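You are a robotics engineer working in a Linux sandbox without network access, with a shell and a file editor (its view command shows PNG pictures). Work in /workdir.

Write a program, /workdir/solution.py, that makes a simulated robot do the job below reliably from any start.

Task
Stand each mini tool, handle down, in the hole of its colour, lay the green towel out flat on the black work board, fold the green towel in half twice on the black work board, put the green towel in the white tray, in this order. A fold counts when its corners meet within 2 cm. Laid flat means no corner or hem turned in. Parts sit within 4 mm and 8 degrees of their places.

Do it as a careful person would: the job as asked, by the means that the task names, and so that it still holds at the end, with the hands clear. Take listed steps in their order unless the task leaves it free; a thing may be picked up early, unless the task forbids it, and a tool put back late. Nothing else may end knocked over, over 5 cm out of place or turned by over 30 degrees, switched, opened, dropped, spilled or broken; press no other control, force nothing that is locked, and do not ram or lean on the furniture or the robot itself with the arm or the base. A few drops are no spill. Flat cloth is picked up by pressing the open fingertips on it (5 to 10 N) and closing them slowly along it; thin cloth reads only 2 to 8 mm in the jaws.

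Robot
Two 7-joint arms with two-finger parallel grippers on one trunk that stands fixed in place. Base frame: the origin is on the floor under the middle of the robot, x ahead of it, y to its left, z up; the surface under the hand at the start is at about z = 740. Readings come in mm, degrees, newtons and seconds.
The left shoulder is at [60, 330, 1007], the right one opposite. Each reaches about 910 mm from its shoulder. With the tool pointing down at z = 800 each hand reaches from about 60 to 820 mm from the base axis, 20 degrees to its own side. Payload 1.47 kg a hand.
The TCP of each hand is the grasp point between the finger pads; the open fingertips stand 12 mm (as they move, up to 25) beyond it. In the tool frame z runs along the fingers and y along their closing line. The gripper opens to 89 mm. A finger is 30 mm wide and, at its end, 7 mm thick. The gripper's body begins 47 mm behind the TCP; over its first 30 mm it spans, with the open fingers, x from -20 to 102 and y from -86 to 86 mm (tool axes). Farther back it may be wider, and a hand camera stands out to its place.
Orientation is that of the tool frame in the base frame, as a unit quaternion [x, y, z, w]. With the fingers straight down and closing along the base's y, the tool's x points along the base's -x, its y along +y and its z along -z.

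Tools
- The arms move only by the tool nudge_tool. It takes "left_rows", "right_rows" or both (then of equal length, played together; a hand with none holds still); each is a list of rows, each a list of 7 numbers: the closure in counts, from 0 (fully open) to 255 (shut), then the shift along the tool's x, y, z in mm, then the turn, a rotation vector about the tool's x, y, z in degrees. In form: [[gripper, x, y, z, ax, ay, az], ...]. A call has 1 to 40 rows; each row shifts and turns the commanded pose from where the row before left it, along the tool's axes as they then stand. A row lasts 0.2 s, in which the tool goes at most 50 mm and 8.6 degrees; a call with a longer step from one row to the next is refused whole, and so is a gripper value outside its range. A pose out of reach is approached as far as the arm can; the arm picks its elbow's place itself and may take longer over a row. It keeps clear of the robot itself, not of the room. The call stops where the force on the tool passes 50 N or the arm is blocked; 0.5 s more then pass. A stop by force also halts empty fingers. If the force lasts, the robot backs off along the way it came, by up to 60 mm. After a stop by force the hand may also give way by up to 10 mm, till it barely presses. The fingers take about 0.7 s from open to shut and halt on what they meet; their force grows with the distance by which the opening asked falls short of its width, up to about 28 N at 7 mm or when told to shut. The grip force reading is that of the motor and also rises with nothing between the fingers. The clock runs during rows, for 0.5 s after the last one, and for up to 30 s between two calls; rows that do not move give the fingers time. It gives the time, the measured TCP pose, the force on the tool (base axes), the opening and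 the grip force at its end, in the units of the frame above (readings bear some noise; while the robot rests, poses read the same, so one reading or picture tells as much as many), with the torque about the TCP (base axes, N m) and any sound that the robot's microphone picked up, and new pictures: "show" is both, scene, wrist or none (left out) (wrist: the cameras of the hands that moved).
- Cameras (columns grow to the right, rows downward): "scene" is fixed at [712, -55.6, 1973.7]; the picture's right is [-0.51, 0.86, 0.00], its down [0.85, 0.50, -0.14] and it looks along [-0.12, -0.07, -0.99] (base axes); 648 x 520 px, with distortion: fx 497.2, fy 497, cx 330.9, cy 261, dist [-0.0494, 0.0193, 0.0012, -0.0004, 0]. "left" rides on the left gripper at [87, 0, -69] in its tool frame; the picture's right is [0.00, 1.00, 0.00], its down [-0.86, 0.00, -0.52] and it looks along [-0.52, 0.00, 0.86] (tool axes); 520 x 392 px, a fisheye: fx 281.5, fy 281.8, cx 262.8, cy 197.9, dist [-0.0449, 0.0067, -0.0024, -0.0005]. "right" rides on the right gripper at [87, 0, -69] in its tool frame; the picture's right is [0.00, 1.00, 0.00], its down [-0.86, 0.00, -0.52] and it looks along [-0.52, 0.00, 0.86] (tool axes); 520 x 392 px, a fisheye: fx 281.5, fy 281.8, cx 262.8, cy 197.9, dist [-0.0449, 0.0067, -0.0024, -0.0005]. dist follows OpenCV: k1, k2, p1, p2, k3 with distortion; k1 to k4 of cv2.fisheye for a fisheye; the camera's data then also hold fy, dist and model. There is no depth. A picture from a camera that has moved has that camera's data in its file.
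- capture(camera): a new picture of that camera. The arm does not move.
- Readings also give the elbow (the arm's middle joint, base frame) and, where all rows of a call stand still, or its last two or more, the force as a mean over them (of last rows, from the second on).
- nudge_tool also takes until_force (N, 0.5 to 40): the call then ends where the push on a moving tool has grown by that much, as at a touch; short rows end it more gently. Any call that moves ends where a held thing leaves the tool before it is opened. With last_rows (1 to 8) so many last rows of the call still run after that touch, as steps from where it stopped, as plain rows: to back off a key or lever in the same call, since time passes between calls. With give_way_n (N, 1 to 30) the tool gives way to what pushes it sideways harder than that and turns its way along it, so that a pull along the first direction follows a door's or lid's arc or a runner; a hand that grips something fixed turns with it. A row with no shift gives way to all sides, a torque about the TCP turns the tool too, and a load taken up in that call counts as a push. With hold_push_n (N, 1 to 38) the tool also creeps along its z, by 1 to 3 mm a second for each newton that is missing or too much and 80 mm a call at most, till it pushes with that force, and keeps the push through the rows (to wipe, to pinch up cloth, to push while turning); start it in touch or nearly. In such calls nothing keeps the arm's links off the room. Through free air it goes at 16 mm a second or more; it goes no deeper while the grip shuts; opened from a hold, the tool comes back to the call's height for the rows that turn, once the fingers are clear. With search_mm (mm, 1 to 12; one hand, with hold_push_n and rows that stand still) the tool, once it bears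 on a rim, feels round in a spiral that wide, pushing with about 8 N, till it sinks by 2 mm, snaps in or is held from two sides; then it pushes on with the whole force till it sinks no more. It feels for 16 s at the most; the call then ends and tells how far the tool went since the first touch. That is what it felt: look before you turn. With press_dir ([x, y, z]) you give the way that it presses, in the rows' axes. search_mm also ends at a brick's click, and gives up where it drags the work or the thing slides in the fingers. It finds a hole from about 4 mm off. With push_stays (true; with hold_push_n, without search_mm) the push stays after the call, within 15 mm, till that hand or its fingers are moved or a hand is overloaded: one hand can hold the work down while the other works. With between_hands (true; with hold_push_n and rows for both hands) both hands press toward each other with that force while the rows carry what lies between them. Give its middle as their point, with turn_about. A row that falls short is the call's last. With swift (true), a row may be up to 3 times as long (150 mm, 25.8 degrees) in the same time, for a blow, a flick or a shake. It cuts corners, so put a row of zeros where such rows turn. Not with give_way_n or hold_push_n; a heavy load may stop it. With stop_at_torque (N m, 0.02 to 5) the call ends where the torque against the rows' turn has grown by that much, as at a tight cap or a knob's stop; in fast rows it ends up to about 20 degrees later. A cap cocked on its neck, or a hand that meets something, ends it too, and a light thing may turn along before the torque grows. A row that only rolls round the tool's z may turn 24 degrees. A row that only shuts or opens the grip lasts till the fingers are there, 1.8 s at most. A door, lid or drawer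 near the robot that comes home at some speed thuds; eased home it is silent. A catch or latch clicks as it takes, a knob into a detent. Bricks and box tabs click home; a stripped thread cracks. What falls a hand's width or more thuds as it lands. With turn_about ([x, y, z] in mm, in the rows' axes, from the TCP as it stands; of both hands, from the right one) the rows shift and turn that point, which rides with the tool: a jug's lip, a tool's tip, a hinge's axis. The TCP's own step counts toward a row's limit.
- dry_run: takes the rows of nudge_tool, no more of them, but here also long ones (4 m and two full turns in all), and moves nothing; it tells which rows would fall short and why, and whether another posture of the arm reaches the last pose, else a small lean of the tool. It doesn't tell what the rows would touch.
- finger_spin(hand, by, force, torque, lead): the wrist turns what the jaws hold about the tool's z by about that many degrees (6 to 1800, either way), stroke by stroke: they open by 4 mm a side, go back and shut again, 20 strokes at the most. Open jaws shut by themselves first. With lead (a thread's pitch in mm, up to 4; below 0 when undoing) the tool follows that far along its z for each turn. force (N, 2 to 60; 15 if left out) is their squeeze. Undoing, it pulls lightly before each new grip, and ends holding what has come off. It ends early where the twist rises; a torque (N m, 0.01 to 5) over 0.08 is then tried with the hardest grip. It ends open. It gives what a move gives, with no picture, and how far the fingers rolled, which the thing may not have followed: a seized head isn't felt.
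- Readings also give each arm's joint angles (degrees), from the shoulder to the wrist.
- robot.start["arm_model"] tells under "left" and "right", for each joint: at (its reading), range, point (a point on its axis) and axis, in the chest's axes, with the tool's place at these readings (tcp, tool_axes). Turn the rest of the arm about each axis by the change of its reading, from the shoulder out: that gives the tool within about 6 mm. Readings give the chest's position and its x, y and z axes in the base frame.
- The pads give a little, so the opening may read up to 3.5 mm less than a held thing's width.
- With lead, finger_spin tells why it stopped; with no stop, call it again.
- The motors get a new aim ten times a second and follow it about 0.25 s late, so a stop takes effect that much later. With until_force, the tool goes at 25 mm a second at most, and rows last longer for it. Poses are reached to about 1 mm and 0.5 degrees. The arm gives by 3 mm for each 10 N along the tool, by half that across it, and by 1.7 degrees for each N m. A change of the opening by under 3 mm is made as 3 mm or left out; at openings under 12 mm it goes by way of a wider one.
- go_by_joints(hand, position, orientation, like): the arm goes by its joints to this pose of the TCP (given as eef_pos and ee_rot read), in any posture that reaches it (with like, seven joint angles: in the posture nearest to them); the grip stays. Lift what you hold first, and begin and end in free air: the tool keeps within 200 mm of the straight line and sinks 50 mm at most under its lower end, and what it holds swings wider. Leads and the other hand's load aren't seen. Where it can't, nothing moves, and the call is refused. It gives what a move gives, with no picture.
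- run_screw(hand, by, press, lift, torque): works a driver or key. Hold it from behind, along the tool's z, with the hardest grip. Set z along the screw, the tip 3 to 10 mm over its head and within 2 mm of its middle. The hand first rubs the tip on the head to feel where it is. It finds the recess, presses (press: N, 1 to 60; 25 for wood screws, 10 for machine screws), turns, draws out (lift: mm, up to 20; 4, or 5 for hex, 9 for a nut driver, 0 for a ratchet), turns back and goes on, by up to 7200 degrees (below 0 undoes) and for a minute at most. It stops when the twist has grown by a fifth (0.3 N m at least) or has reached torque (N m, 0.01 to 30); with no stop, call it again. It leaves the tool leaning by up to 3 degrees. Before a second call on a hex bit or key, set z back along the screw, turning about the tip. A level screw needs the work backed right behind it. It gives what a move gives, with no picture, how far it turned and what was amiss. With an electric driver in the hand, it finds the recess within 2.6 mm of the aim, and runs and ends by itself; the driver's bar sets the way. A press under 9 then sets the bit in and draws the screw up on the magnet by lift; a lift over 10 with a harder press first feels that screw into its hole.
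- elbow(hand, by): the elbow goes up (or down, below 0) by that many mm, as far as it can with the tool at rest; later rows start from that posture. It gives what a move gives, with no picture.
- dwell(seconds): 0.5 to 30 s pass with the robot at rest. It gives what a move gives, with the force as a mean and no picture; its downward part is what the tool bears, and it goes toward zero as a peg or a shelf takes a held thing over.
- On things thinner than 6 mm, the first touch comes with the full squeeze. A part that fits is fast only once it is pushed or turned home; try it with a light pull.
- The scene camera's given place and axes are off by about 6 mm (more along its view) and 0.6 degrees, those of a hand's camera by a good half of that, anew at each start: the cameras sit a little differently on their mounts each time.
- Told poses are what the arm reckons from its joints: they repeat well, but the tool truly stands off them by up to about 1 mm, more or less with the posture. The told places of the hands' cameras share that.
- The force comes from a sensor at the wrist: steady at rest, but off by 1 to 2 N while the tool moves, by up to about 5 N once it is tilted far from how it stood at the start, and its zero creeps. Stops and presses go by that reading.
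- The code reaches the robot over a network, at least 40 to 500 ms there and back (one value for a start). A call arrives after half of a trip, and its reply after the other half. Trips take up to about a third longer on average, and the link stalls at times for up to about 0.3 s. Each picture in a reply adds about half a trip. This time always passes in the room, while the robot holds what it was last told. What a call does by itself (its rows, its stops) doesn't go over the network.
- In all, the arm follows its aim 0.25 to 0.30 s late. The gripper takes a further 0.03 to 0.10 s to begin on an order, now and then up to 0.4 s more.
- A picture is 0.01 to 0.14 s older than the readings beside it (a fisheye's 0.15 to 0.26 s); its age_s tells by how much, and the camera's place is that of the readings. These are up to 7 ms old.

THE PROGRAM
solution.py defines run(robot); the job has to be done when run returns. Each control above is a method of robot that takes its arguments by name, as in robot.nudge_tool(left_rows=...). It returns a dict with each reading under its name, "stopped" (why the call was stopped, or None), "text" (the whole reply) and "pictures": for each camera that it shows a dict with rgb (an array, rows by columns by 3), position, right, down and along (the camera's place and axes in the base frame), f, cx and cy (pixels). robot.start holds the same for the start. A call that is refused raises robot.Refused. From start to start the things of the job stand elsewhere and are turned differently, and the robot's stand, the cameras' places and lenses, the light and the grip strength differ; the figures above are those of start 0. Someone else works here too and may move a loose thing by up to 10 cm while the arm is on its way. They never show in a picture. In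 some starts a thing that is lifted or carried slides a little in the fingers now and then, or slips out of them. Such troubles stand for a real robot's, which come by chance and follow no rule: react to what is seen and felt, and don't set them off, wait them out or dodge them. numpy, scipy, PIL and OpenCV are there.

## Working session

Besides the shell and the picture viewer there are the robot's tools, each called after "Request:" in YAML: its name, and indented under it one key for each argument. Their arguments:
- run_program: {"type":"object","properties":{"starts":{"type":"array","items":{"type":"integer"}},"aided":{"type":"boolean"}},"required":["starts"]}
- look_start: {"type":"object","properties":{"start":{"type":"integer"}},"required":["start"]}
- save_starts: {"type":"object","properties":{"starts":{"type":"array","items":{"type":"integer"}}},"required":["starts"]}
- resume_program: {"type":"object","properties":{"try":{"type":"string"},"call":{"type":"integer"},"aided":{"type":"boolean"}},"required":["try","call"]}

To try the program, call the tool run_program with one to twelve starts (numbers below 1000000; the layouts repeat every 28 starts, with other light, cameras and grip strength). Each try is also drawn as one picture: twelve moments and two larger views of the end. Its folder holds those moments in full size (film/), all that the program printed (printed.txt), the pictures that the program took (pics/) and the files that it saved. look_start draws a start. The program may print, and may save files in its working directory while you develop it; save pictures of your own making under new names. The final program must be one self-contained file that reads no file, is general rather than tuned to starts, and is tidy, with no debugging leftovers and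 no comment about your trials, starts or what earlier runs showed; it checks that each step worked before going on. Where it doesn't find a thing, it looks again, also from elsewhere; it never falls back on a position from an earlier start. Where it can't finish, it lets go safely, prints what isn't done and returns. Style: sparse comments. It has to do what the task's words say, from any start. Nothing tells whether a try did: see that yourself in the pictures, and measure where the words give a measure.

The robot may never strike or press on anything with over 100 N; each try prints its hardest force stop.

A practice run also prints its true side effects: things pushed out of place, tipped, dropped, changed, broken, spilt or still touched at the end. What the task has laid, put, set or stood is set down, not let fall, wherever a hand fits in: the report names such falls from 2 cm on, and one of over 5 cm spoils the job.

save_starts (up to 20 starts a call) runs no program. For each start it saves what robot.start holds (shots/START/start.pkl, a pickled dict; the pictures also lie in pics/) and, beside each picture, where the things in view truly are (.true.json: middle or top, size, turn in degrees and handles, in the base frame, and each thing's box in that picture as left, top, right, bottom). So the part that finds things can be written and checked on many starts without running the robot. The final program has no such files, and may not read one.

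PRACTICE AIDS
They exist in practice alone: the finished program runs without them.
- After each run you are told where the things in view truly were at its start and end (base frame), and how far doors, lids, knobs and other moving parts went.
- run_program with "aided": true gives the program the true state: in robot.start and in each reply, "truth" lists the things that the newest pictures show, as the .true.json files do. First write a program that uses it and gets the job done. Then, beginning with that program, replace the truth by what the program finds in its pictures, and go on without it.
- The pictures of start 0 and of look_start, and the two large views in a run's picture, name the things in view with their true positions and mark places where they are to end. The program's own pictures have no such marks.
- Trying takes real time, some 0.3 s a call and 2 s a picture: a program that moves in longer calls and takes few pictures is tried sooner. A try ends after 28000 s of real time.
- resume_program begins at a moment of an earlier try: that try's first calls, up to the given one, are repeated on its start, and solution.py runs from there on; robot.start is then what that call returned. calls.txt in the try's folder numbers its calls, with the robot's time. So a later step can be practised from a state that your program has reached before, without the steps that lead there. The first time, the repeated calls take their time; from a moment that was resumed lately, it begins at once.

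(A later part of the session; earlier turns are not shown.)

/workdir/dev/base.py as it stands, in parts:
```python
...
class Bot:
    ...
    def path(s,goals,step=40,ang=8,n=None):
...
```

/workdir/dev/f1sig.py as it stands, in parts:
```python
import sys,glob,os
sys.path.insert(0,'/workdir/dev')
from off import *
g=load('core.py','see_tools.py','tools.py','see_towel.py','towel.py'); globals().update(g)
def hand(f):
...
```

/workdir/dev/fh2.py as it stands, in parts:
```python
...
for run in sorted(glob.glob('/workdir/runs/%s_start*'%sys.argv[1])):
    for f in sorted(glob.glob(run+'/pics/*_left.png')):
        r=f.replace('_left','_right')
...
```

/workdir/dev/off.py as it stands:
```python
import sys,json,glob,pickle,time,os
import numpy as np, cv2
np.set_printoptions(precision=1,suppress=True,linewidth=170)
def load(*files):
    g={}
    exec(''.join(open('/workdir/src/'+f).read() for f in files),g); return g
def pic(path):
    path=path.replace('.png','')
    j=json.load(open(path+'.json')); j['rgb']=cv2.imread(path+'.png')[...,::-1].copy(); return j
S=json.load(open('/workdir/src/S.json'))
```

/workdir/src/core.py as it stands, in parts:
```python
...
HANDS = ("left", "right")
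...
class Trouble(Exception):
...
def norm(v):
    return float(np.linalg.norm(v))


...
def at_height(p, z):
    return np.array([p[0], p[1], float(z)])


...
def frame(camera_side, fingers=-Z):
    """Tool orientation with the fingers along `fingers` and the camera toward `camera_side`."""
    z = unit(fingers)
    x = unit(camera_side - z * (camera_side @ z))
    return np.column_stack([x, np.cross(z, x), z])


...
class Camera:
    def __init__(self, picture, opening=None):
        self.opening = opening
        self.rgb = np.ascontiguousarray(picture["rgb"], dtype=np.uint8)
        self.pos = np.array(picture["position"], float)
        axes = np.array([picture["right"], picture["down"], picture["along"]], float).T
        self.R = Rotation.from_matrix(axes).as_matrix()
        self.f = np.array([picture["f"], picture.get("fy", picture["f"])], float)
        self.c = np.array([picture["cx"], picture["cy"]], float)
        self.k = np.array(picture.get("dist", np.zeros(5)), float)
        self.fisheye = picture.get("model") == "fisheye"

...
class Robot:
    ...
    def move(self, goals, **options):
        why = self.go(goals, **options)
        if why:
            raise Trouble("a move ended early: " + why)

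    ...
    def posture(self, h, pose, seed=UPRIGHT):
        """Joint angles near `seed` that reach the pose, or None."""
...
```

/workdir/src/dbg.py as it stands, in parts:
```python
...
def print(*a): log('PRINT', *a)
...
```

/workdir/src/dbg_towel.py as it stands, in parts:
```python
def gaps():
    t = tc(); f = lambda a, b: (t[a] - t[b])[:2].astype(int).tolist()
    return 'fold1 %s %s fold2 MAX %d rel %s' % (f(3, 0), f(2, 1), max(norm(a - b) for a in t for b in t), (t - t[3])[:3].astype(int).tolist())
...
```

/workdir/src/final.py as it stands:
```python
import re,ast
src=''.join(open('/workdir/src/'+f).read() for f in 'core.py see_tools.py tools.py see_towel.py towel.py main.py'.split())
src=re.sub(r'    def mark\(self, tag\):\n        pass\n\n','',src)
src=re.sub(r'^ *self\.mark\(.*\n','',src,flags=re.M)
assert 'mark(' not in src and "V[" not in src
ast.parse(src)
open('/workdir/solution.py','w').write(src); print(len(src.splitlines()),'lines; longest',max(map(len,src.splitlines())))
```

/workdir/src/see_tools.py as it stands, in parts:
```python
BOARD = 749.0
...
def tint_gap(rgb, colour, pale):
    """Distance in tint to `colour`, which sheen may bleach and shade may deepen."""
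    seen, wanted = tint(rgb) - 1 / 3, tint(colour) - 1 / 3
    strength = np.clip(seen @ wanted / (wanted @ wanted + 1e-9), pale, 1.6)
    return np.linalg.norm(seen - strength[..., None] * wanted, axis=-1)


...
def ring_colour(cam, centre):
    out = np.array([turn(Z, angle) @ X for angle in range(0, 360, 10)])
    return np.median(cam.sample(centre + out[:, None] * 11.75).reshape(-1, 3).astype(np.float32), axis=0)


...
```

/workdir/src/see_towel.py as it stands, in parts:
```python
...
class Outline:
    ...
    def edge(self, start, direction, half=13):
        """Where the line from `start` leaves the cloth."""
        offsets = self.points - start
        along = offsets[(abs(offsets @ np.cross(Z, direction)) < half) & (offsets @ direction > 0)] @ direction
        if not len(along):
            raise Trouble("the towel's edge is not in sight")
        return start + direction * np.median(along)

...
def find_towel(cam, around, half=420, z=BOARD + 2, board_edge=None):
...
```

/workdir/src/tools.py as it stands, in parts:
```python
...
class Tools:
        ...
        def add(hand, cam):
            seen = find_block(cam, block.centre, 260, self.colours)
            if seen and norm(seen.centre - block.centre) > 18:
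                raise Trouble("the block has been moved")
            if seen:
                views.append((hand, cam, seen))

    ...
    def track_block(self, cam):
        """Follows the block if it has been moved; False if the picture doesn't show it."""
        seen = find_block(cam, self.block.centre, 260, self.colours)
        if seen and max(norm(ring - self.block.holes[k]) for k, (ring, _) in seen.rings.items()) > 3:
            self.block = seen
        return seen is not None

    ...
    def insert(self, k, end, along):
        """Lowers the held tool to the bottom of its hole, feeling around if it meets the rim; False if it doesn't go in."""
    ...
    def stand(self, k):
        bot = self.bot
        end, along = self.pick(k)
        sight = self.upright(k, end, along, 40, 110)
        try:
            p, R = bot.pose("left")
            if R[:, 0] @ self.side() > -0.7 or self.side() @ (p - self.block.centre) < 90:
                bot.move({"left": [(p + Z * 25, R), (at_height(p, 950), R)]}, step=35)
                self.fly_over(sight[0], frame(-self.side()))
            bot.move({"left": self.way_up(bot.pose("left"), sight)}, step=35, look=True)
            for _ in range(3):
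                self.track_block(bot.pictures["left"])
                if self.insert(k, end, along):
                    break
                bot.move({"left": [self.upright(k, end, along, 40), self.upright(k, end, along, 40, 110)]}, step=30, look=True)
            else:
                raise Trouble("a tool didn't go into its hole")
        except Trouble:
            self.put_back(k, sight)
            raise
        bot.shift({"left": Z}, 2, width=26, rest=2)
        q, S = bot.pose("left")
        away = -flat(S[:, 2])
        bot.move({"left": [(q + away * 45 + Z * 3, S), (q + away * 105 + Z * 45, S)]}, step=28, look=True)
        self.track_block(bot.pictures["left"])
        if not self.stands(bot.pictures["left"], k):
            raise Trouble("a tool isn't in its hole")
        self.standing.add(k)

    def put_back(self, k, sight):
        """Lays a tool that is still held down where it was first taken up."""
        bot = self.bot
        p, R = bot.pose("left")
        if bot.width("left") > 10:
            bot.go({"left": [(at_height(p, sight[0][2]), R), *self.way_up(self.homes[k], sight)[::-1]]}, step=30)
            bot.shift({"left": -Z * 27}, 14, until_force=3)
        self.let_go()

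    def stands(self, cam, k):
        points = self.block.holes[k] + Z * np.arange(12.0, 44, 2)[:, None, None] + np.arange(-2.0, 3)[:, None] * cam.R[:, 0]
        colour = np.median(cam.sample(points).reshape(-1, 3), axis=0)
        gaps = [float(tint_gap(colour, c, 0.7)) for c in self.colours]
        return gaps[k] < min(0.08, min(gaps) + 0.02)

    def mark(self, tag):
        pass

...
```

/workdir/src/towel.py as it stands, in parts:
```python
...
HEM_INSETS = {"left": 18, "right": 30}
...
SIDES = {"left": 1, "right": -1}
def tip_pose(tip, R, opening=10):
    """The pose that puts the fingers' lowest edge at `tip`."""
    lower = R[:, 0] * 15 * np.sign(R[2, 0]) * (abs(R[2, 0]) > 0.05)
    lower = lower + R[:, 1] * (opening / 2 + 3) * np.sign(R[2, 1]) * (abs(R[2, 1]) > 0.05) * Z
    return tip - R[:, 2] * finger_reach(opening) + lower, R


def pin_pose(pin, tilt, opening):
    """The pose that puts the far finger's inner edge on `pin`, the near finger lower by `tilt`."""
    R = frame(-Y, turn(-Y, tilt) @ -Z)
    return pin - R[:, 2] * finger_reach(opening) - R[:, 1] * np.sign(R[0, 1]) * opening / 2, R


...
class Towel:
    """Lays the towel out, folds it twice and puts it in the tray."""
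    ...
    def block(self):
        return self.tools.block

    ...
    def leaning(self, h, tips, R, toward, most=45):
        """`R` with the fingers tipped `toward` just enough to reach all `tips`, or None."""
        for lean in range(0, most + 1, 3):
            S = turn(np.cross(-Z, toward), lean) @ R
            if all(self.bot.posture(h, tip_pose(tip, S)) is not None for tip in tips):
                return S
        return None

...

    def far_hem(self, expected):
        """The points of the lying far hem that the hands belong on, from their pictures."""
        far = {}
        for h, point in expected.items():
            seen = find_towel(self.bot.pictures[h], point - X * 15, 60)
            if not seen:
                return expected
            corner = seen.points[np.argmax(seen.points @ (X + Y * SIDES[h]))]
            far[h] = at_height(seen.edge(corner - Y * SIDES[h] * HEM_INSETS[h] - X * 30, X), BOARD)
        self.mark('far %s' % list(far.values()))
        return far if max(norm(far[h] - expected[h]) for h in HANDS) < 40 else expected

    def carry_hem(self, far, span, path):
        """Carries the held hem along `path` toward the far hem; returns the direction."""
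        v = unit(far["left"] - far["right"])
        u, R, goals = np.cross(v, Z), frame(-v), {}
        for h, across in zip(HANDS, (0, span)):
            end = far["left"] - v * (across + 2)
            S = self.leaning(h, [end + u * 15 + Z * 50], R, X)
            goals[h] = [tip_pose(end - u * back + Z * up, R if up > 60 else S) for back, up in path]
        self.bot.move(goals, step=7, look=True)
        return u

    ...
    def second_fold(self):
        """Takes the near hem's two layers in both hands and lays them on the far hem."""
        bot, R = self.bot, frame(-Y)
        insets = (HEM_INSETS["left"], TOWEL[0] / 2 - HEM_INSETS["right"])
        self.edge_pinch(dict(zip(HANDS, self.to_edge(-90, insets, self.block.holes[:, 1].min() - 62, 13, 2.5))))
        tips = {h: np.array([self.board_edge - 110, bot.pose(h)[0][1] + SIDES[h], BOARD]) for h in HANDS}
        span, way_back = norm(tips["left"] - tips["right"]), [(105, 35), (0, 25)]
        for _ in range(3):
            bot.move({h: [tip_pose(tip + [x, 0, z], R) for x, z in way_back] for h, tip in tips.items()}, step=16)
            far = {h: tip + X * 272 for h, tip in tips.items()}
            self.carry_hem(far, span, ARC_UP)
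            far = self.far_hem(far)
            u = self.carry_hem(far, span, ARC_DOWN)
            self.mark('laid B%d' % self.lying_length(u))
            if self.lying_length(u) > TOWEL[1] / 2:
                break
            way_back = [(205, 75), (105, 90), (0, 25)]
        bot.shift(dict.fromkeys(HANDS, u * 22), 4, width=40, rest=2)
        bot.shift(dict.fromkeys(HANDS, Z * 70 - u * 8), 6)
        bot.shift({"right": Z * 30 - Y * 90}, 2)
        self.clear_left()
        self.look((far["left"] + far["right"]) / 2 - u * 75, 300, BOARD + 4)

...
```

View /workdir/tmp/s.png

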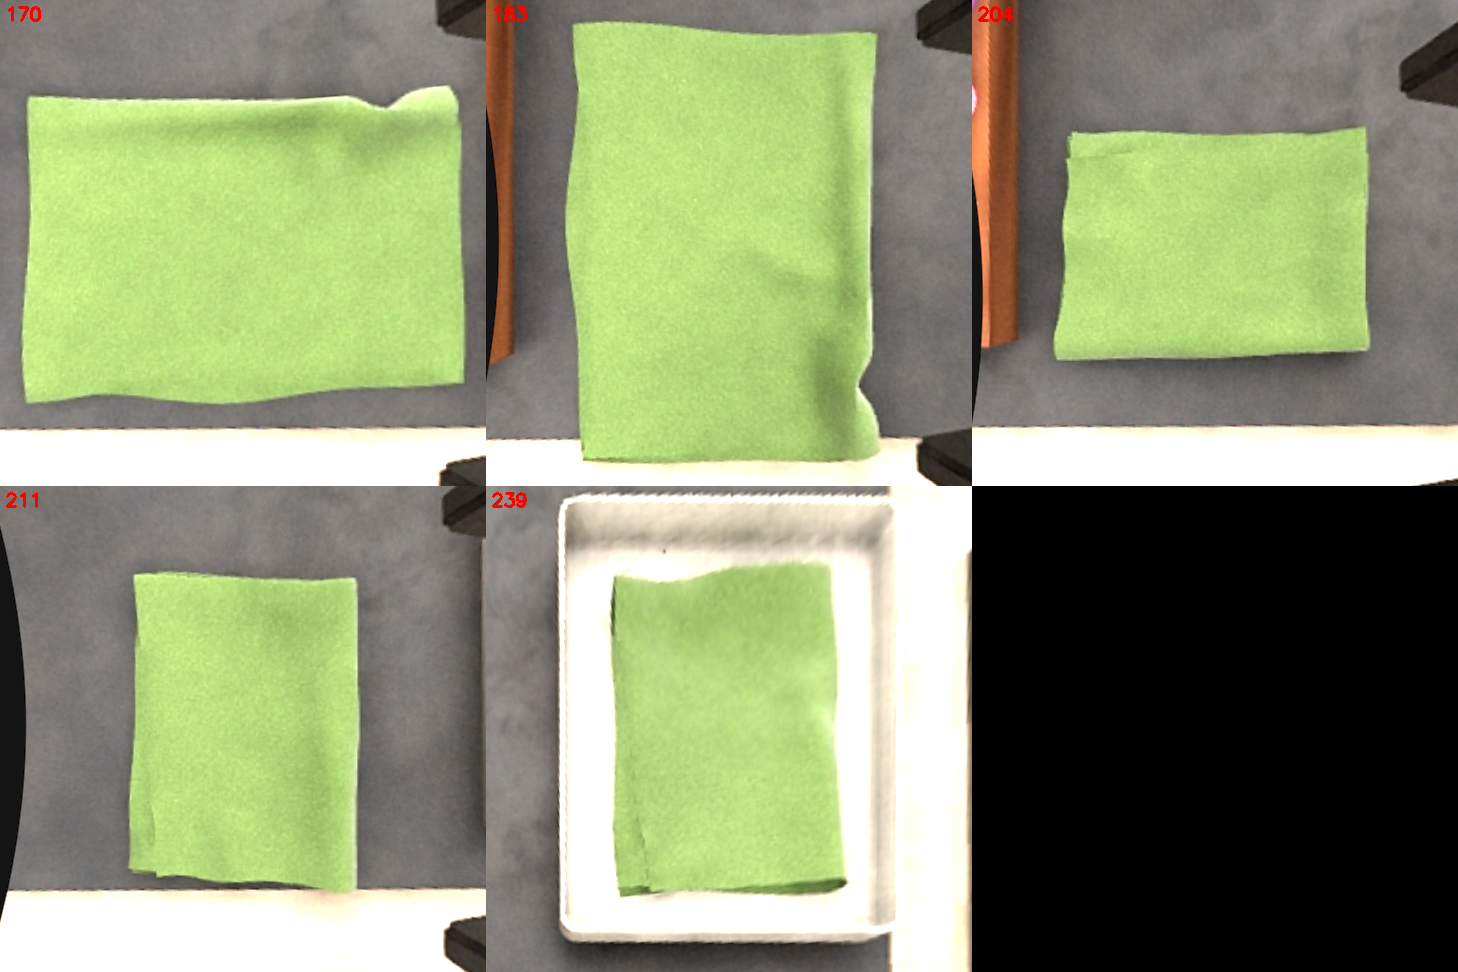

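```bash
cd /workdir/src; python3 - <<'E'
import re
s=open('tools.py').read()
old=s[s.index("        bot.move({\"left\": [(q + away * 45 + Z * 3, S), (q + away * 105 + Z * 45, S)]}, step=28, look=True)"):s.index("    def put_back(self, k, sight):")]
new='''        for way in ([(45, 3), (105, 45)], [(130, 25)]):
            bot.move({"left": [(q + away * back + Z * up, S) for back, up in way]}, step=28, look=True)
            self.track_block(bot.pictures["left"])
            if self.stands(bot.pictures["left"], k):
                self.standing.add(k)
                return
        raise Trouble("a tool isn't in its hole")

'''
s=s.replace(old,new)
s=s.replace('''        gaps = [float(tint_gap(colour, c, 0.7)) for c in self.colours]
        return gaps[k] < min(0.08, min(gaps) + 0.02)
''','''        gaps = [float(tint_gap(colour, c, 0.7)) for c in (*self.colours, ring_colour(cam, self.block.holes[k]))]
        return min(gaps[k], gaps[-1]) < min(0.12, min(gaps) + 0.025)
''')
open('tools.py','w').write(s)
E
cat ../dev/st2.py; cat x22.py; cat x23.py; cat mkx.py; cat dbg.py
```

```text
import sys,glob,re,numpy as np
for run in sys.argv[1:]:
  for d in sorted(glob.glob('/workdir/runs/%s_start*'%run),key=lambda d:int(d.split('start')[1])):
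    L=[l.strip() for l in open(d+'/log.txt')]
    g=[i for i,l in enumerate(L) if l.startswith('GAP2')]
    if not g: continue
    i=g[0]; m=re.search(r'MAX (\d+) rel (\[\[.*?\]\])',L[i]); r=np.array(eval(m[2]))
    if int(m[1])>45: continue
    tr=lambda l:np.array(eval(re.search(r' true (\[\[.*?\]\])',l)[1]))
    la=[l for l in L[:i] if l.startswith('laid')][-1]; fa=[l for l in L[:i] if l.startswith('far')]
    up=[l for l in L[:i] if l.startswith('raised')][-1]; upt=tr([l for l in L[:i] if l.startswith('up')][-1])
    hp=[np.array(x.split(),float) for x in re.findall(r' p\[([^\]]*)\]',up)]
    far=[np.array(x.split(','),float) for x in re.findall(r'array\(\[([^\]]*)\]',fa[-1])]
    t=tr(la); tf=tr(fa[-1])
    e=((r[1]+r[2])-r[0])/2
    print(run,d.split('start')[1],re.sub(r"[' {}]",'',L[0])[:34].ljust(34),'e %5.1f %5.1f'%(e[0],e[1]),'| up c1-hand',(upt[1]-hp[0]).astype(int),'| farerr %.0f'%(far[0][0]-max(tf[0][0],tf[3][0])),'moved',t[3][0]-tf[3][0],'| laid c1-far',(t[1]-far[0]).astype(int))

V = dict()
def run(robot):
    V.update(VARIANTS[START]); log(VARIANTS[START])
    bot = Robot(robot); tools = Tools(bot); T = Towel(bot, tools); s = V['s']
    tools.block = Block(np.array([640., 93 + s, BLOCK_TOP]), np.eye(3), {})
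    T.board_edge, T.tray = 445.0, (np.array([625., -460 + s, TRAY_RIM]), X)
    T.lane = min(T.block.holes[:, 1].min() - 217, T.tray[0][1] + 330)
    T.look(np.array([550., T.lane, BOARD]), 300)
    T.into_tray()

V = dict()
def run(robot):
    V.update(VARIANTS[START]); log(VARIANTS[START])
    bot = Robot(robot); tools = Tools(bot); T = Towel(bot, tools); s = V['s']
    bot.asked = dict.fromkeys(HANDS, 0)
    tools.block = Block(np.array([640., 93 + s, BLOCK_TOP]), np.eye(3), {})
    T.board_edge, T.tray = 445.0, (np.array([625., -460 + s, TRAY_RIM]), X)
    T.lane = min(T.block.holes[:, 1].min() - 217, T.tray[0][1] + 330)
    sh(bot, 'start'); bot.look('left'); bot.look('right'); T.hangs_even()
    spots = {h: (at_height(bot.pose(h)[0], BOARD + 2), bot.pose(h)[1]) for h in HANDS}
    bot.move({h: [tip_pose(tip + Z * 205 - X * 70, R)] for h, (tip, R) in spots.items()}, step=20, look=True); T.mark('high')
    span, paths = norm(spots["left"][0] - spots["right"][0]), {}
    for h in HANDS:
        end, R = np.array([T.board_edge + 210, T.lane - 5 + SIDES[h] * span / 2, BOARD + 1]), frame(-SIDES[h] * Y)
        S = T.leaning(h, [end + X * 22 + Z * 90], R, X)
        paths[h] = [tip_pose(end - X * back + Z * up, S if back < 200 else R) for back, up in SWEEP]
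    bot.move({h: path[:1] + path[:1] * 3 for h, path in paths.items()}, step=22, look=True); T.mark('back')
    bot.move({h: path[1:] + path[-1:] * 3 for h, path in paths.items()}, step=18, look=True)
    T.mark('laid')
    bot.shift(dict.fromkeys(HANDS, X * 8), 2, width=32)
    bot.move({h: [(bot.pose(h)[0] + shift, bot.pose(h)[1]) for shift in ([22, 0, 10], [14, 0, 60])] for h in HANDS}, step=18)
    T.clear_left()
    T.look(np.array([T.board_edge + 125, T.lane, BOARD]), 330)
import sys,json
V={int(k):v for k,v in json.load(open(sys.argv[1])).items()}
S=json.load(open('/workdir/src/S.json'))
for k in V: V[k]['s']=S[str(k%28)]
src=''.join(open('/workdir/src/'+f).read() for f in sys.argv[2:])
src+=f'''
VARIANTS={V}
_run=run
def run(robot):
    try: _run(robot)
    except Exception:
        import traceback; log(traceback.format_exc()[-700:]); print('CRASH')
'''
open('/workdir/solution.py','w').write(src); compile(src,'s','exec'); print('built',list(V))


import os, pickle, time, builtins
np.set_printoptions(precision=1, suppress=True, linewidth=170)
TRUTH = {}
START = int(os.getcwd().split('start')[-1].split('_')[0]) if 'start' in os.getcwd() else -1
def log(*a):
    with open('log.txt', 'a') as f: builtins.print(*a, file=f)
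_note = Robot.note
def _note2(self, reply):
    for t in reply.get("truth") or []:
        if "centre" in t:
            old = TRUTH.get(t["name"]); TRUTH[t["name"]] = t
            if old and any(w in t["name"] for w in ('mini', 'block', 'tray')) and "left_eef_pos" in reply:
                d = np.array(t["centre"]) - old["centre"]
                if norm(d) > 4 and abs(d[2]) < 10 and t["centre"][2] < 775: log('   MOVED', t["name"], d, 't', reply['t'], 'hand', np.array(reply["left_eef_pos"]) - t["centre"])
    if reply.get("stopped") and 'changed by as' not in reply["stopped"]: log("   stopped:", reply["stopped"][:90])
    for l in reply.get("text", "").split("\n"):
        if any(w in l for w in ("out of reach", "sound", "heard", "clear of", "thud")): log("   TEXT t", reply.get("t"), l[:170])
    return _note(self, reply)
Robot.note = _note2
def tc():
    return np.array(TRUTH["green towel"]["own_corners"], float) if "green towel" in TRUTH else np.zeros((4, 3))
def ptc(bot, tag):
    log(tag, "t", bot.state["t"], "true", tc().astype(int).tolist())
def sh(bot, tag, hands=HANDS):
    log(tag, " | ".join("%s p%s F%s w%.1f g%.0f" % (h[0], bot.pose(h)[0], bot.force(h), bot.width(h), bot.state[h + "_grasp_force"]) for h in hands))
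def dump(name, obj):
    pickle.dump(obj, open(name + ".pkl", "wb"))

def print(*a): log('PRINT', *a)
def wrap(cls, name, after=None, before=None):
    f = getattr(cls, name)
    def g(self, *a, **k):
        if before: before(self, *a, **k)
        r = f(self, *a, **k)
        if after: after(self, r, *a, **k)
        return r
    setattr(cls, name, g)
T0 = time.time()

_go = Robot.go
def _go2(s, goals, **k):
    why = _go(s, goals, **k)
    if why == 'fell short': log('SHORT', {h: (g[-1][0], s.pose(h)[0], s.joints(h)) for h, g in goals.items()}, s.state['text'][:400])
    return why
Robot.go = _go2
```

```bash
cd /workdir/src; python3 - <<'E'
s=open('towel.py').read()
old=s[s.index("    def far_hem(self, expected):"):s.index("    def carry_hem(self, far, span, path):")]
new='''    def far_hem(self, expected):
        """The points of the lying far hem that the hands belong on, from their pictures."""
        far = dict(expected)
        for h in HANDS * 2:
            seen = find_towel(self.bot.pictures[h], far[h] - X * 15, 60)
            if seen:
                corner = seen.points[np.argmax(seen.points @ (X + Y * SIDES[h]))]
                far[h] = at_height(seen.edge(corner - Y * SIDES[h] * HEM_INSETS[h] - X * 30, X), BOARD)
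        self.mark('far %s' % list(far.values()))
        shifts = [far[h] - expected[h] for h in HANDS]
        if norm(shifts[0] - shifts[1]) > 45:
            return {h: point + min(shifts, key=norm) for h, point in expected.items()}
        return far

'''
s=s.replace(old,new)
open('towel.py','w').write(s)
E
cat > ../dev/fh3.py <<'E'
import sys,glob,os
sys.path.insert(0,'/workdir/dev')
from off import *
g=load('core.py','see_tools.py','tools.py','see_towel.py','towel.py'); globals().update(g)
def hand(f):
    j=json.load(open(f[:-4]+'.json')); R=np.array([j['right'],j['down'],j['along']]).T
    x=R@np.array([0,-.857,-.515]); z=R@np.array([0,-.515,.857])
    return np.array(j['position'])-87*x+69*z
class B: pass
for r_ in sys.argv[1:]:
 for run in sorted(glob.glob('/workdir/runs/%s_start*'%r_)):
    for f in sorted(glob.glob(run+'/pics/*_left.png')):
        r=f.replace('_left','_right')
        if not os.path.exists(r): continue
        p=hand(f)
        if abs(p[2]-883)>4 or abs(p[0]-500)>12: continue
        b=B(); b.pictures={h:Camera(pic(ff),3) for h,ff in zip(HANDS,(f,r))}
        T=Towel(b,None); e={h:np.array([hand(ff)[0]+106,hand(ff)[1],BOARD]) for h,ff in zip(HANDS,(f,r))}
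        far=T.far_hem(e)
        print(run[-3:],os.path.basename(f)[:3],[(far[h]-e[h])[:2].round().astype(int).tolist() for h in HANDS],end=' | ')
    print()
E
python3 ../dev/fh3.py 058 054; grep -n "" ../runs/058_start362/calls.txt | sed -n 172,192p; ls ../runs/058_start362/pics | tail -24 | grep png | tr '\n' ' '
```

```text
356 178 [[7, 11], [1, 21]] | 
357 173 [[-6, 16], [2, 30]] | 

359 171 [[7, 16], [7, 29]] | 
360 184 [[12, 17], [-1, 25]] | 360 188 [[9, 19], [-4, 27]] | 360 192 [[6, 19], [-7, 26]] | 
361 195 [[1, 17], [5, 24]] | 
362 189 [[-12, 34], [4, 42]] | 
363 202 [[11, 17], [6, 27]] | 
364 198 [[11, 17], [2, 25]] | 
365 174 [[6, 15], [2, 26]] | 
366 159 [[5, 20], [5, 31]] | 
367 211 [[1, 23], [2, 32]] | 
344 199 [[12, 12], [-4, 24]] | 344 203 [[4, 17], [-11, 26]] | 
345 200 [[9, 8], [6, 16]] | 
346 207 [[4, 19], [-1, 22]] | 
347 170 [[6, 12], [1, 31]] | 
348 168 [[7, 6], [5, 18]] | 348 172 [[4, 3], [1, 14]] | 348 176 [[-1, 4], [-4, 16]] | 
349 178 [[-6, 26], [1, 41]] | 
350 216 [[4, 14], [3, 35]] | 350 220 [[-3, 18], [0, 33]] | 
351 174 [[0, 13], [-2, 23]] | 

353 184 [[-5, 26], [4, 35]] | 353 187 [[-3, 23], [2, 30]] | 
354 177 [[3, 13], [8, 25]] | 354 180 [[-2, 15], [1, 27]] | 354 184 [[-6, 18], [1, 26]] | 
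355 182 [[1, 12], [6, 27]] | 
170_right.png 176_right.png 177_right.png 181_left.png 181_right.png 189_left.png 189_right.png 191_left.png 191_right.png 198_right.png 199_right.png 201_left.png 
```

```bash
cd /workdir; ls shots | tr '\n' ' '; cat > dev/reach3.py <<'E'
import sys,pickle
sys.path.insert(0,'/workdir/dev')
from off import *
g=load('core.py','see_tools.py','tools.py','see_towel.py','towel.py'); globals().update(g)
class A: pass
for n in (12,14,26):
    a=A(); a.start=pickle.load(open('/workdir/shots/%d/start.pkl'%n,'rb'))
    bot=Robot(a); T=Towel(bot,None); print(n,bot.arms['left'].shoulder,bot.arms['right'].shoulder)
    for y in (-85,-100,-115,-130,-145):
        pin=np.array([466,y,BOARD+2.4]); ok=[bot.posture('left',pin_pose(pin+Z*z,t,45)) is not None for z,t in ((0,11),(120,11),(0,2))]
        out=[]
        for x in (590,615,630):
            S=T.leaning('left',[np.array([x+15,y+12,BOARD+50])],frame(-Y),X); out.append(None if S is None else round(math.degrees(math.acos(min(1,-S[2,2])))))
        up=[bot.posture('left',tip_pose(np.array([615-b,y+12,BOARD+u]),frame(-Y))) is not None for b,u in ((106,108),(86,95))]
        print(y,ok,out,up)
E
python3 dev/reach3.py
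```

```text
0 1 10 11 12 13 14 15 16 17 18 19 2 20 21 22 23 24 25 26 27 28 29 3 30 31 32 33 34 35 36 37 38 39 4 5 6 7 8 9 12 [  59.9  330.  1006.9] [  60.1 -330.  1006.9]
-85 [True, True, True] [0, 0, 0] [True, True]
-100 [True, True, True] [0, 0, 3] [True, True]
-115 [True, True, True] [0, 3, 6] [True, True]
-130 [True, True, True] [0, 6, 9] [True, True]
-145 [True, True, True] [3, 9, 12] [True, True]
14 [  59.7  329.9 1007.1] [  59.9 -330.1 1007.1]
-85 [True, True, True] [0, 0, 0] [True, True]
-100 [True, True, True] [0, 0, 3] [True, True]
-115 [True, True, True] [0, 3, 6] [True, True]
-130 [True, True, True] [0, 6, 9] [True, True]
-145 [True, True, True] [3, 9, 12] [True, True]
26 [  59.9  330.2 1006.9] [  60.1 -329.8 1006.9]
-85 [True, True, True] [0, 0, 0] [True, True]
-100 [True, True, True] [0, 0, 3] [True, True]
-115 [True, True, True] [0, 3, 6] [True, True]
-130 [True, True, True] [0, 6, 9] [True, True]
-145 [True, True, True] [3, 9, 12] [True, True]
```

```bash
cd /workdir/src; sed -i 's/self.block.holes\[:, 1\].min() - 62, 13, 2.5/self.block.holes[:, 1].min() - 76, 13, 2.5/; s/^ARC_DOWN = .*/ARC_DOWN = ((86, 95), (72, 50), (42, 22), (14, 9), (8, 9))/' towel.py; grep -n "ARC_DOWN =\|- 76" towel.py
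cat > ../solution.py <<'E'
def run(robot):
    s = robot.start
    print({k: s[k] for k in s if 'width' in k or 'force' in k or 'pos' in k})
    import numpy as np
    r = robot.dwell(seconds=0.5)
    print({k: r[k] for k in r if 'width' in k or 'force' in k or 'pos' in k})
E
```

```text
9:ARC_DOWN = ((86, 95), (72, 50), (42, 22), (14, 9), (8, 9))
382:        self.edge_pinch(dict(zip(HANDS, self.to_edge(-90, insets, self.block.holes[:, 1].min() - 76, 13, 2.5))))
```

Request:
resume_program:
  try: "058_start361"
  call: 162

```text
start 361: the program ran to its end; ended at 462 s after 1 calls; force stops 0; side effects: none; picture: runs/059_start361/film.png
truly, at the start (base frame, mm): mini trowel middle [485.0, 280.0, 756.0], turned 179.0 degrees; mini dibber middle [529.0, 284.0, 756.0], turned 179.0 degrees; mini rake middle [573.0, 282.0, 758.0], turned 179.0 degrees; mini brush middle [617.0, 286.0, 756.0], turned 178.0 degrees; mini spade middle [661.0, 284.0, 756.0], turned 179.0 degrees; mini lifter middle [705.0, 283.0, 756.0], turned 179.0 degrees; mini tamper middle [749.0, 288.0, 756.0], turned 179.0 degrees; mini pick middle [793.0, 282.0, 756.0], turned 180.0 degrees; green towel middle [614.0, -86.0, 749.0], its own corners [[399.0, 70.0, 741.0], [399.0, -230.0, 742.0], [821.0, -235.0, 750.0], [821.0, 65.0, 750.0]], 100% lying open; black work board top [725.0, -85.0, 749.0], turned -90.0 degrees; tray top [625.0, -410.0, 753.0], turned -90.0 degrees; tool block middle [640.0, 143.0, 769.0], turned 0.0 degrees; white tray middle [625.0, -410.0, 764.0], turned -90.0 degrees
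truly, at the end (base frame, mm): mini trowel middle [625.0, 160.0, 827.0], turned -82.0 degrees; mini dibber middle [529.0, 128.0, 823.0], turned -83.0 degrees; mini rake middle [688.0, 161.0, 825.0], turned -80.0 degrees; mini brush middle [753.0, 158.0, 821.0], turned -81.0 degrees; mini spade middle [560.0, 159.0, 823.0], turned -80.0 degrees; mini lifter middle [721.0, 126.0, 824.0], turned -81.0 degrees; mini tamper middle [593.0, 126.0, 819.0], turned 171.0 degrees; mini pick middle [656.0, 126.0, 825.0], turned -88.0 degrees; green towel middle [574.0, -31.0, 754.0], its own corners [[648.0, 69.0, 752.0], [650.0, 66.0, 753.0], [631.0, 68.0, 759.0], [645.0, 65.0, 750.0]], 28% lying open; black work board top [725.0, -85.0, 749.0], turned -90.0 degrees; tray top [625.0, -410.0, 753.0], turned -90.0 degrees; black work board middle [725.0, -85.0, 744.0], turned -90.0 degrees; white tray middle [625.0, -410.0, 764.0], turned -90.0 degrees; tool block middle [640.0, 143.0, 769.0], turned 0.0 degrees
{'left_eef_pos': [399.7, 181.1, 989.6], 'left_contact_force': [0.1, -1.2, -0.8], 'left_gripper_width': 40.0, 'left_grasp_force': 0.0, 'right_eef_pos': [614.1, -207.9, 882.9], 'right_contact_force': [0.6, 0.1, 0.4], 'right_gripper_width': 40.0, 'right_grasp_force': 0.1, 'chest position': [-0.2, -0.0, 1007.0]}
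{'left_eef_pos': [399.7, 181.2, 989.6], 'left_contact_force': [0.0, -1.0, -1.1], 'left_mean force': [-0.01, -0.92, -1.0], 'left_gripper_width': 40.0, 'left_grasp_force': 0.0, 'right_eef_pos': [614.1, -208.0, 882.9], 'right_contact_force': [0.6, 0.1, 0.5], 'right_mean force': [0.61, 0.13, 0.48], 'right_gripper_width': 40.0, 'right_grasp_force': 0.1, 'chest position': [-0.1, -0.0, 1007.0]}
```

```bash
cd /workdir; cat runs/058_start361/pics/162_left.json | tr -d ' \n' | cut -c1-500; echo; sed -n 118,146p runs/058_start361/calls.txt | tr '\n' ';'
```

```text
{"position":[668.3,-52.2,945.2],"right":[-1.0,0.002,0.0063],"down":[0.0049,0.8545,0.5195],"along":[-0.0043,0.5195,-0.8544],"f":281.5,"cx":262.8,"cy":197.9,"fy":281.8,"dist":[-0.0449,0.0067,-0.0024,-0.0005],"model":"fisheye","age_s":0.213}

118 332.9 s nudge_tool;119 336.5 s nudge_tool;120 338.7 s nudge_tool;121 341.9 s nudge_tool;122 344.7 s nudge_tool;123 347.1 s nudge_tool;124 348.9 s nudge_tool;125 356.9 s nudge_tool;126 359.7 s nudge_tool;127 362.1 s nudge_tool;128 364.8 s nudge_tool;129 368.5 s nudge_tool;130 374.3 s nudge_tool;131 375.6 s nudge_tool;132 377.4 s nudge_tool;133 381.0 s nudge_tool;134 383.5 s nudge_tool;135 385.5 s nudge_tool;136 386.9 s nudge_tool;137 388.7 s nudge_tool;138 395.7 s nudge_tool;139 397.1 s nudge_tool;140 401.0 s nudge_tool;141 402.9 s nudge_tool;142 404.3 s nudge_tool;143 406.1 s nudge_tool;144 407.5 s nudge_tool;145 408.9 s nudge_tool;146 411.2 s nudge_tool;
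```

Request:
resume_program:
  try: "058_start361"
  call: 127

```text
start 361: the program ran to its end; ended at 364 s after 1 calls; force stops 0; side effects: td towel is still touched; picture: runs/060_start361/film.png
truly, at the start (base frame, mm): mini trowel middle [485.0, 280.0, 756.0], turned 179.0 degrees; mini dibber middle [529.0, 284.0, 756.0], turned 179.0 degrees; mini rake middle [573.0, 282.0, 758.0], turned 179.0 degrees; mini brush middle [617.0, 286.0, 756.0], turned 178.0 degrees; mini spade middle [661.0, 284.0, 756.0], turned 179.0 degrees; mini lifter middle [705.0, 283.0, 756.0], turned 179.0 degrees; mini tamper middle [749.0, 288.0, 756.0], turned 179.0 degrees; mini pick middle [793.0, 282.0, 756.0], turned 180.0 degrees; green towel middle [614.0, -86.0, 749.0], its own corners [[399.0, 70.0, 741.0], [399.0, -230.0, 742.0], [821.0, -235.0, 750.0], [821.0, 65.0, 750.0]], 100% lying open; black work board top [725.0, -85.0, 749.0], turned -90.0 degrees; tray top [625.0, -410.0, 753.0], turned -90.0 degrees; tool block middle [640.0, 143.0, 769.0], turned 0.0 degrees; white tray middle [625.0, -410.0, 764.0], turned -90.0 degrees
truly, at the end (base frame, mm): mini trowel middle [625.0, 160.0, 827.0], turned -82.0 degrees; mini dibber middle [529.0, 128.0, 823.0], turned -83.0 degrees; mini rake middle [688.0, 161.0, 825.0], turned -80.0 degrees; mini brush middle [753.0, 158.0, 821.0], turned -81.0 degrees; mini spade middle [560.0, 159.0, 823.0], turned -80.0 degrees; mini lifter middle [721.0, 126.0, 824.0], turned -81.0 degrees; mini tamper middle [593.0, 126.0, 819.0], turned 171.0 degrees; mini pick middle [656.0, 126.0, 825.0], turned -88.0 degrees; green towel middle [672.0, -108.0, 785.0], its own corners [[536.0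, 48.0, 750.0], [537.0, -252.0, 752.0], [802.0, -258.0, 750.0], [796.0, 43.0, 750.0]], 66% lying open; black work board top [725.0, -85.0, 749.0], turned -90.0 degrees; tray top [625.0, -410.0, 753.0], turned -90.0 degrees; tool block middle [640.0, 143.0, 769.0], turned 0.0 degrees; black work board middle [725.0, -85.0, 744.0], turned -90.0 degrees; white tray middle [625.0, -410.0, 764.0], turned -90.0 degrees
{'left_eef_pos': [667.1, 35.6, 876.0], 'left_contact_force': [0.2, -1.2, -0.7], 'left_mean force': [0.0, -1.1, -0.67], 'left_gripper_width': 2.3, 'left_grasp_force': 28.0, 'right_eef_pos': [669.2, -239.0, 876.8], 'right_contact_force': [0.4, 0.4, 0.2], 'right_mean force': [0.16, 0.36, 0.39], 'right_gripper_width': 2.3, 'right_grasp_force': 28.1, 'chest position': [-0.1, -0.0, 1007.0]}
{'left_eef_pos': [667.1, 35.6, 876.0], 'left_contact_force': [0.2, -1.2, -1.1], 'left_mean force': [0.05, -1.12, -0.88], 'left_gripper_width': 2.3, 'left_grasp_force': 27.6, 'right_eef_pos': [669.2, -239.0, 876.7], 'right_contact_force': [0.4, 0.3, 0.4], 'right_mean force': [0.35, 0.33, 0.3], 'right_gripper_width': 2.3, 'right_grasp_force': 27.5, 'chest position': [-0.1, -0.0, 1007.0]}
```

```bash
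cd /workdir/src; python3 final.py; cp ../solution.py ../final_v4.py; diff ../final_v3.py ../final_v4.py
```

```text
1480 lines; longest 129
811,815c811,817
<         bot.move({"left": [(q + away * 45 + Z * 3, S), (q + away * 105 + Z * 45, S)]}, step=28, look=True)
<         self.track_block(bot.pictures["left"])
<         if not self.stands(bot.pictures["left"], k):
<             raise Trouble("a tool isn't in its hole")
<         self.standing.add(k)
---
>         for way in ([(45, 3), (105, 45)], [(130, 25)]):
>             bot.move({"left": [(q + away * back + Z * up, S) for back, up in way]}, step=28, look=True)
>             self.track_block(bot.pictures["left"])
>             if self.stands(bot.pictures["left"], k):
>                 self.standing.add(k)
>                 return
>         raise Trouble("a tool isn't in its hole")
829,830c831,832
<         gaps = [float(tint_gap(colour, c, 0.7)) for c in self.colours]
<         return gaps[k] < min(0.08, min(gaps) + 0.02)
---
>         gaps = [float(tint_gap(colour, c, 0.7)) for c in (*self.colours, ring_colour(cam, self.block.holes[k]))]
>         return min(gaps[k], gaps[-1]) < min(0.12, min(gaps) + 0.025)
960c962
< ARC_DOWN = ((86, 95), (72, 50), (43, 22), (16, 9), (11, 9))
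---
> ARC_DOWN = ((86, 95), (72, 50), (42, 22), (14, 9), (8, 9))
1286,1293c1288,1297
<         far = {}
<         for h, point in expected.items():
<             seen = find_towel(self.bot.pictures[h], point - X * 15, 60)
<             if not seen:
<                 return expected
<             corner = seen.points[np.argmax(seen.points @ (X + Y * SIDES[h]))]
<             far[h] = at_height(seen.edge(corner - Y * SIDES[h] * HEM_INSETS[h] - X * 30, X), BOARD)
<         return far if max(norm(far[h] - expected[h]) for h in HANDS) < 40 else expected
---
>         far = dict(expected)
>         for h in HANDS * 2:
>             seen = find_towel(self.bot.pictures[h], far[h] - X * 15, 60)
>             if seen:
>                 corner = seen.points[np.argmax(seen.points @ (X + Y * SIDES[h]))]
>                 far[h] = at_height(seen.edge(corner - Y * SIDES[h] * HEM_INSETS[h] - X * 30, X), BOARD)
>         shifts = [far[h] - expected[h] for h in HANDS]
>         if norm(shifts[0] - shifts[1]) > 45:
>             return {h: point + min(shifts, key=norm) for h, point in expected.items()}
>         return far
1317c1321
<         self.edge_pinch(dict(zip(HANDS, self.to_edge(-90, insets, self.block.holes[:, 1].min() - 62, 13, 2.5))))
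---
>         self.edge_pinch(dict(zip(HANDS, self.to_edge(-90, insets, self.block.holes[:, 1].min() - 76, 13, 2.5))))
```

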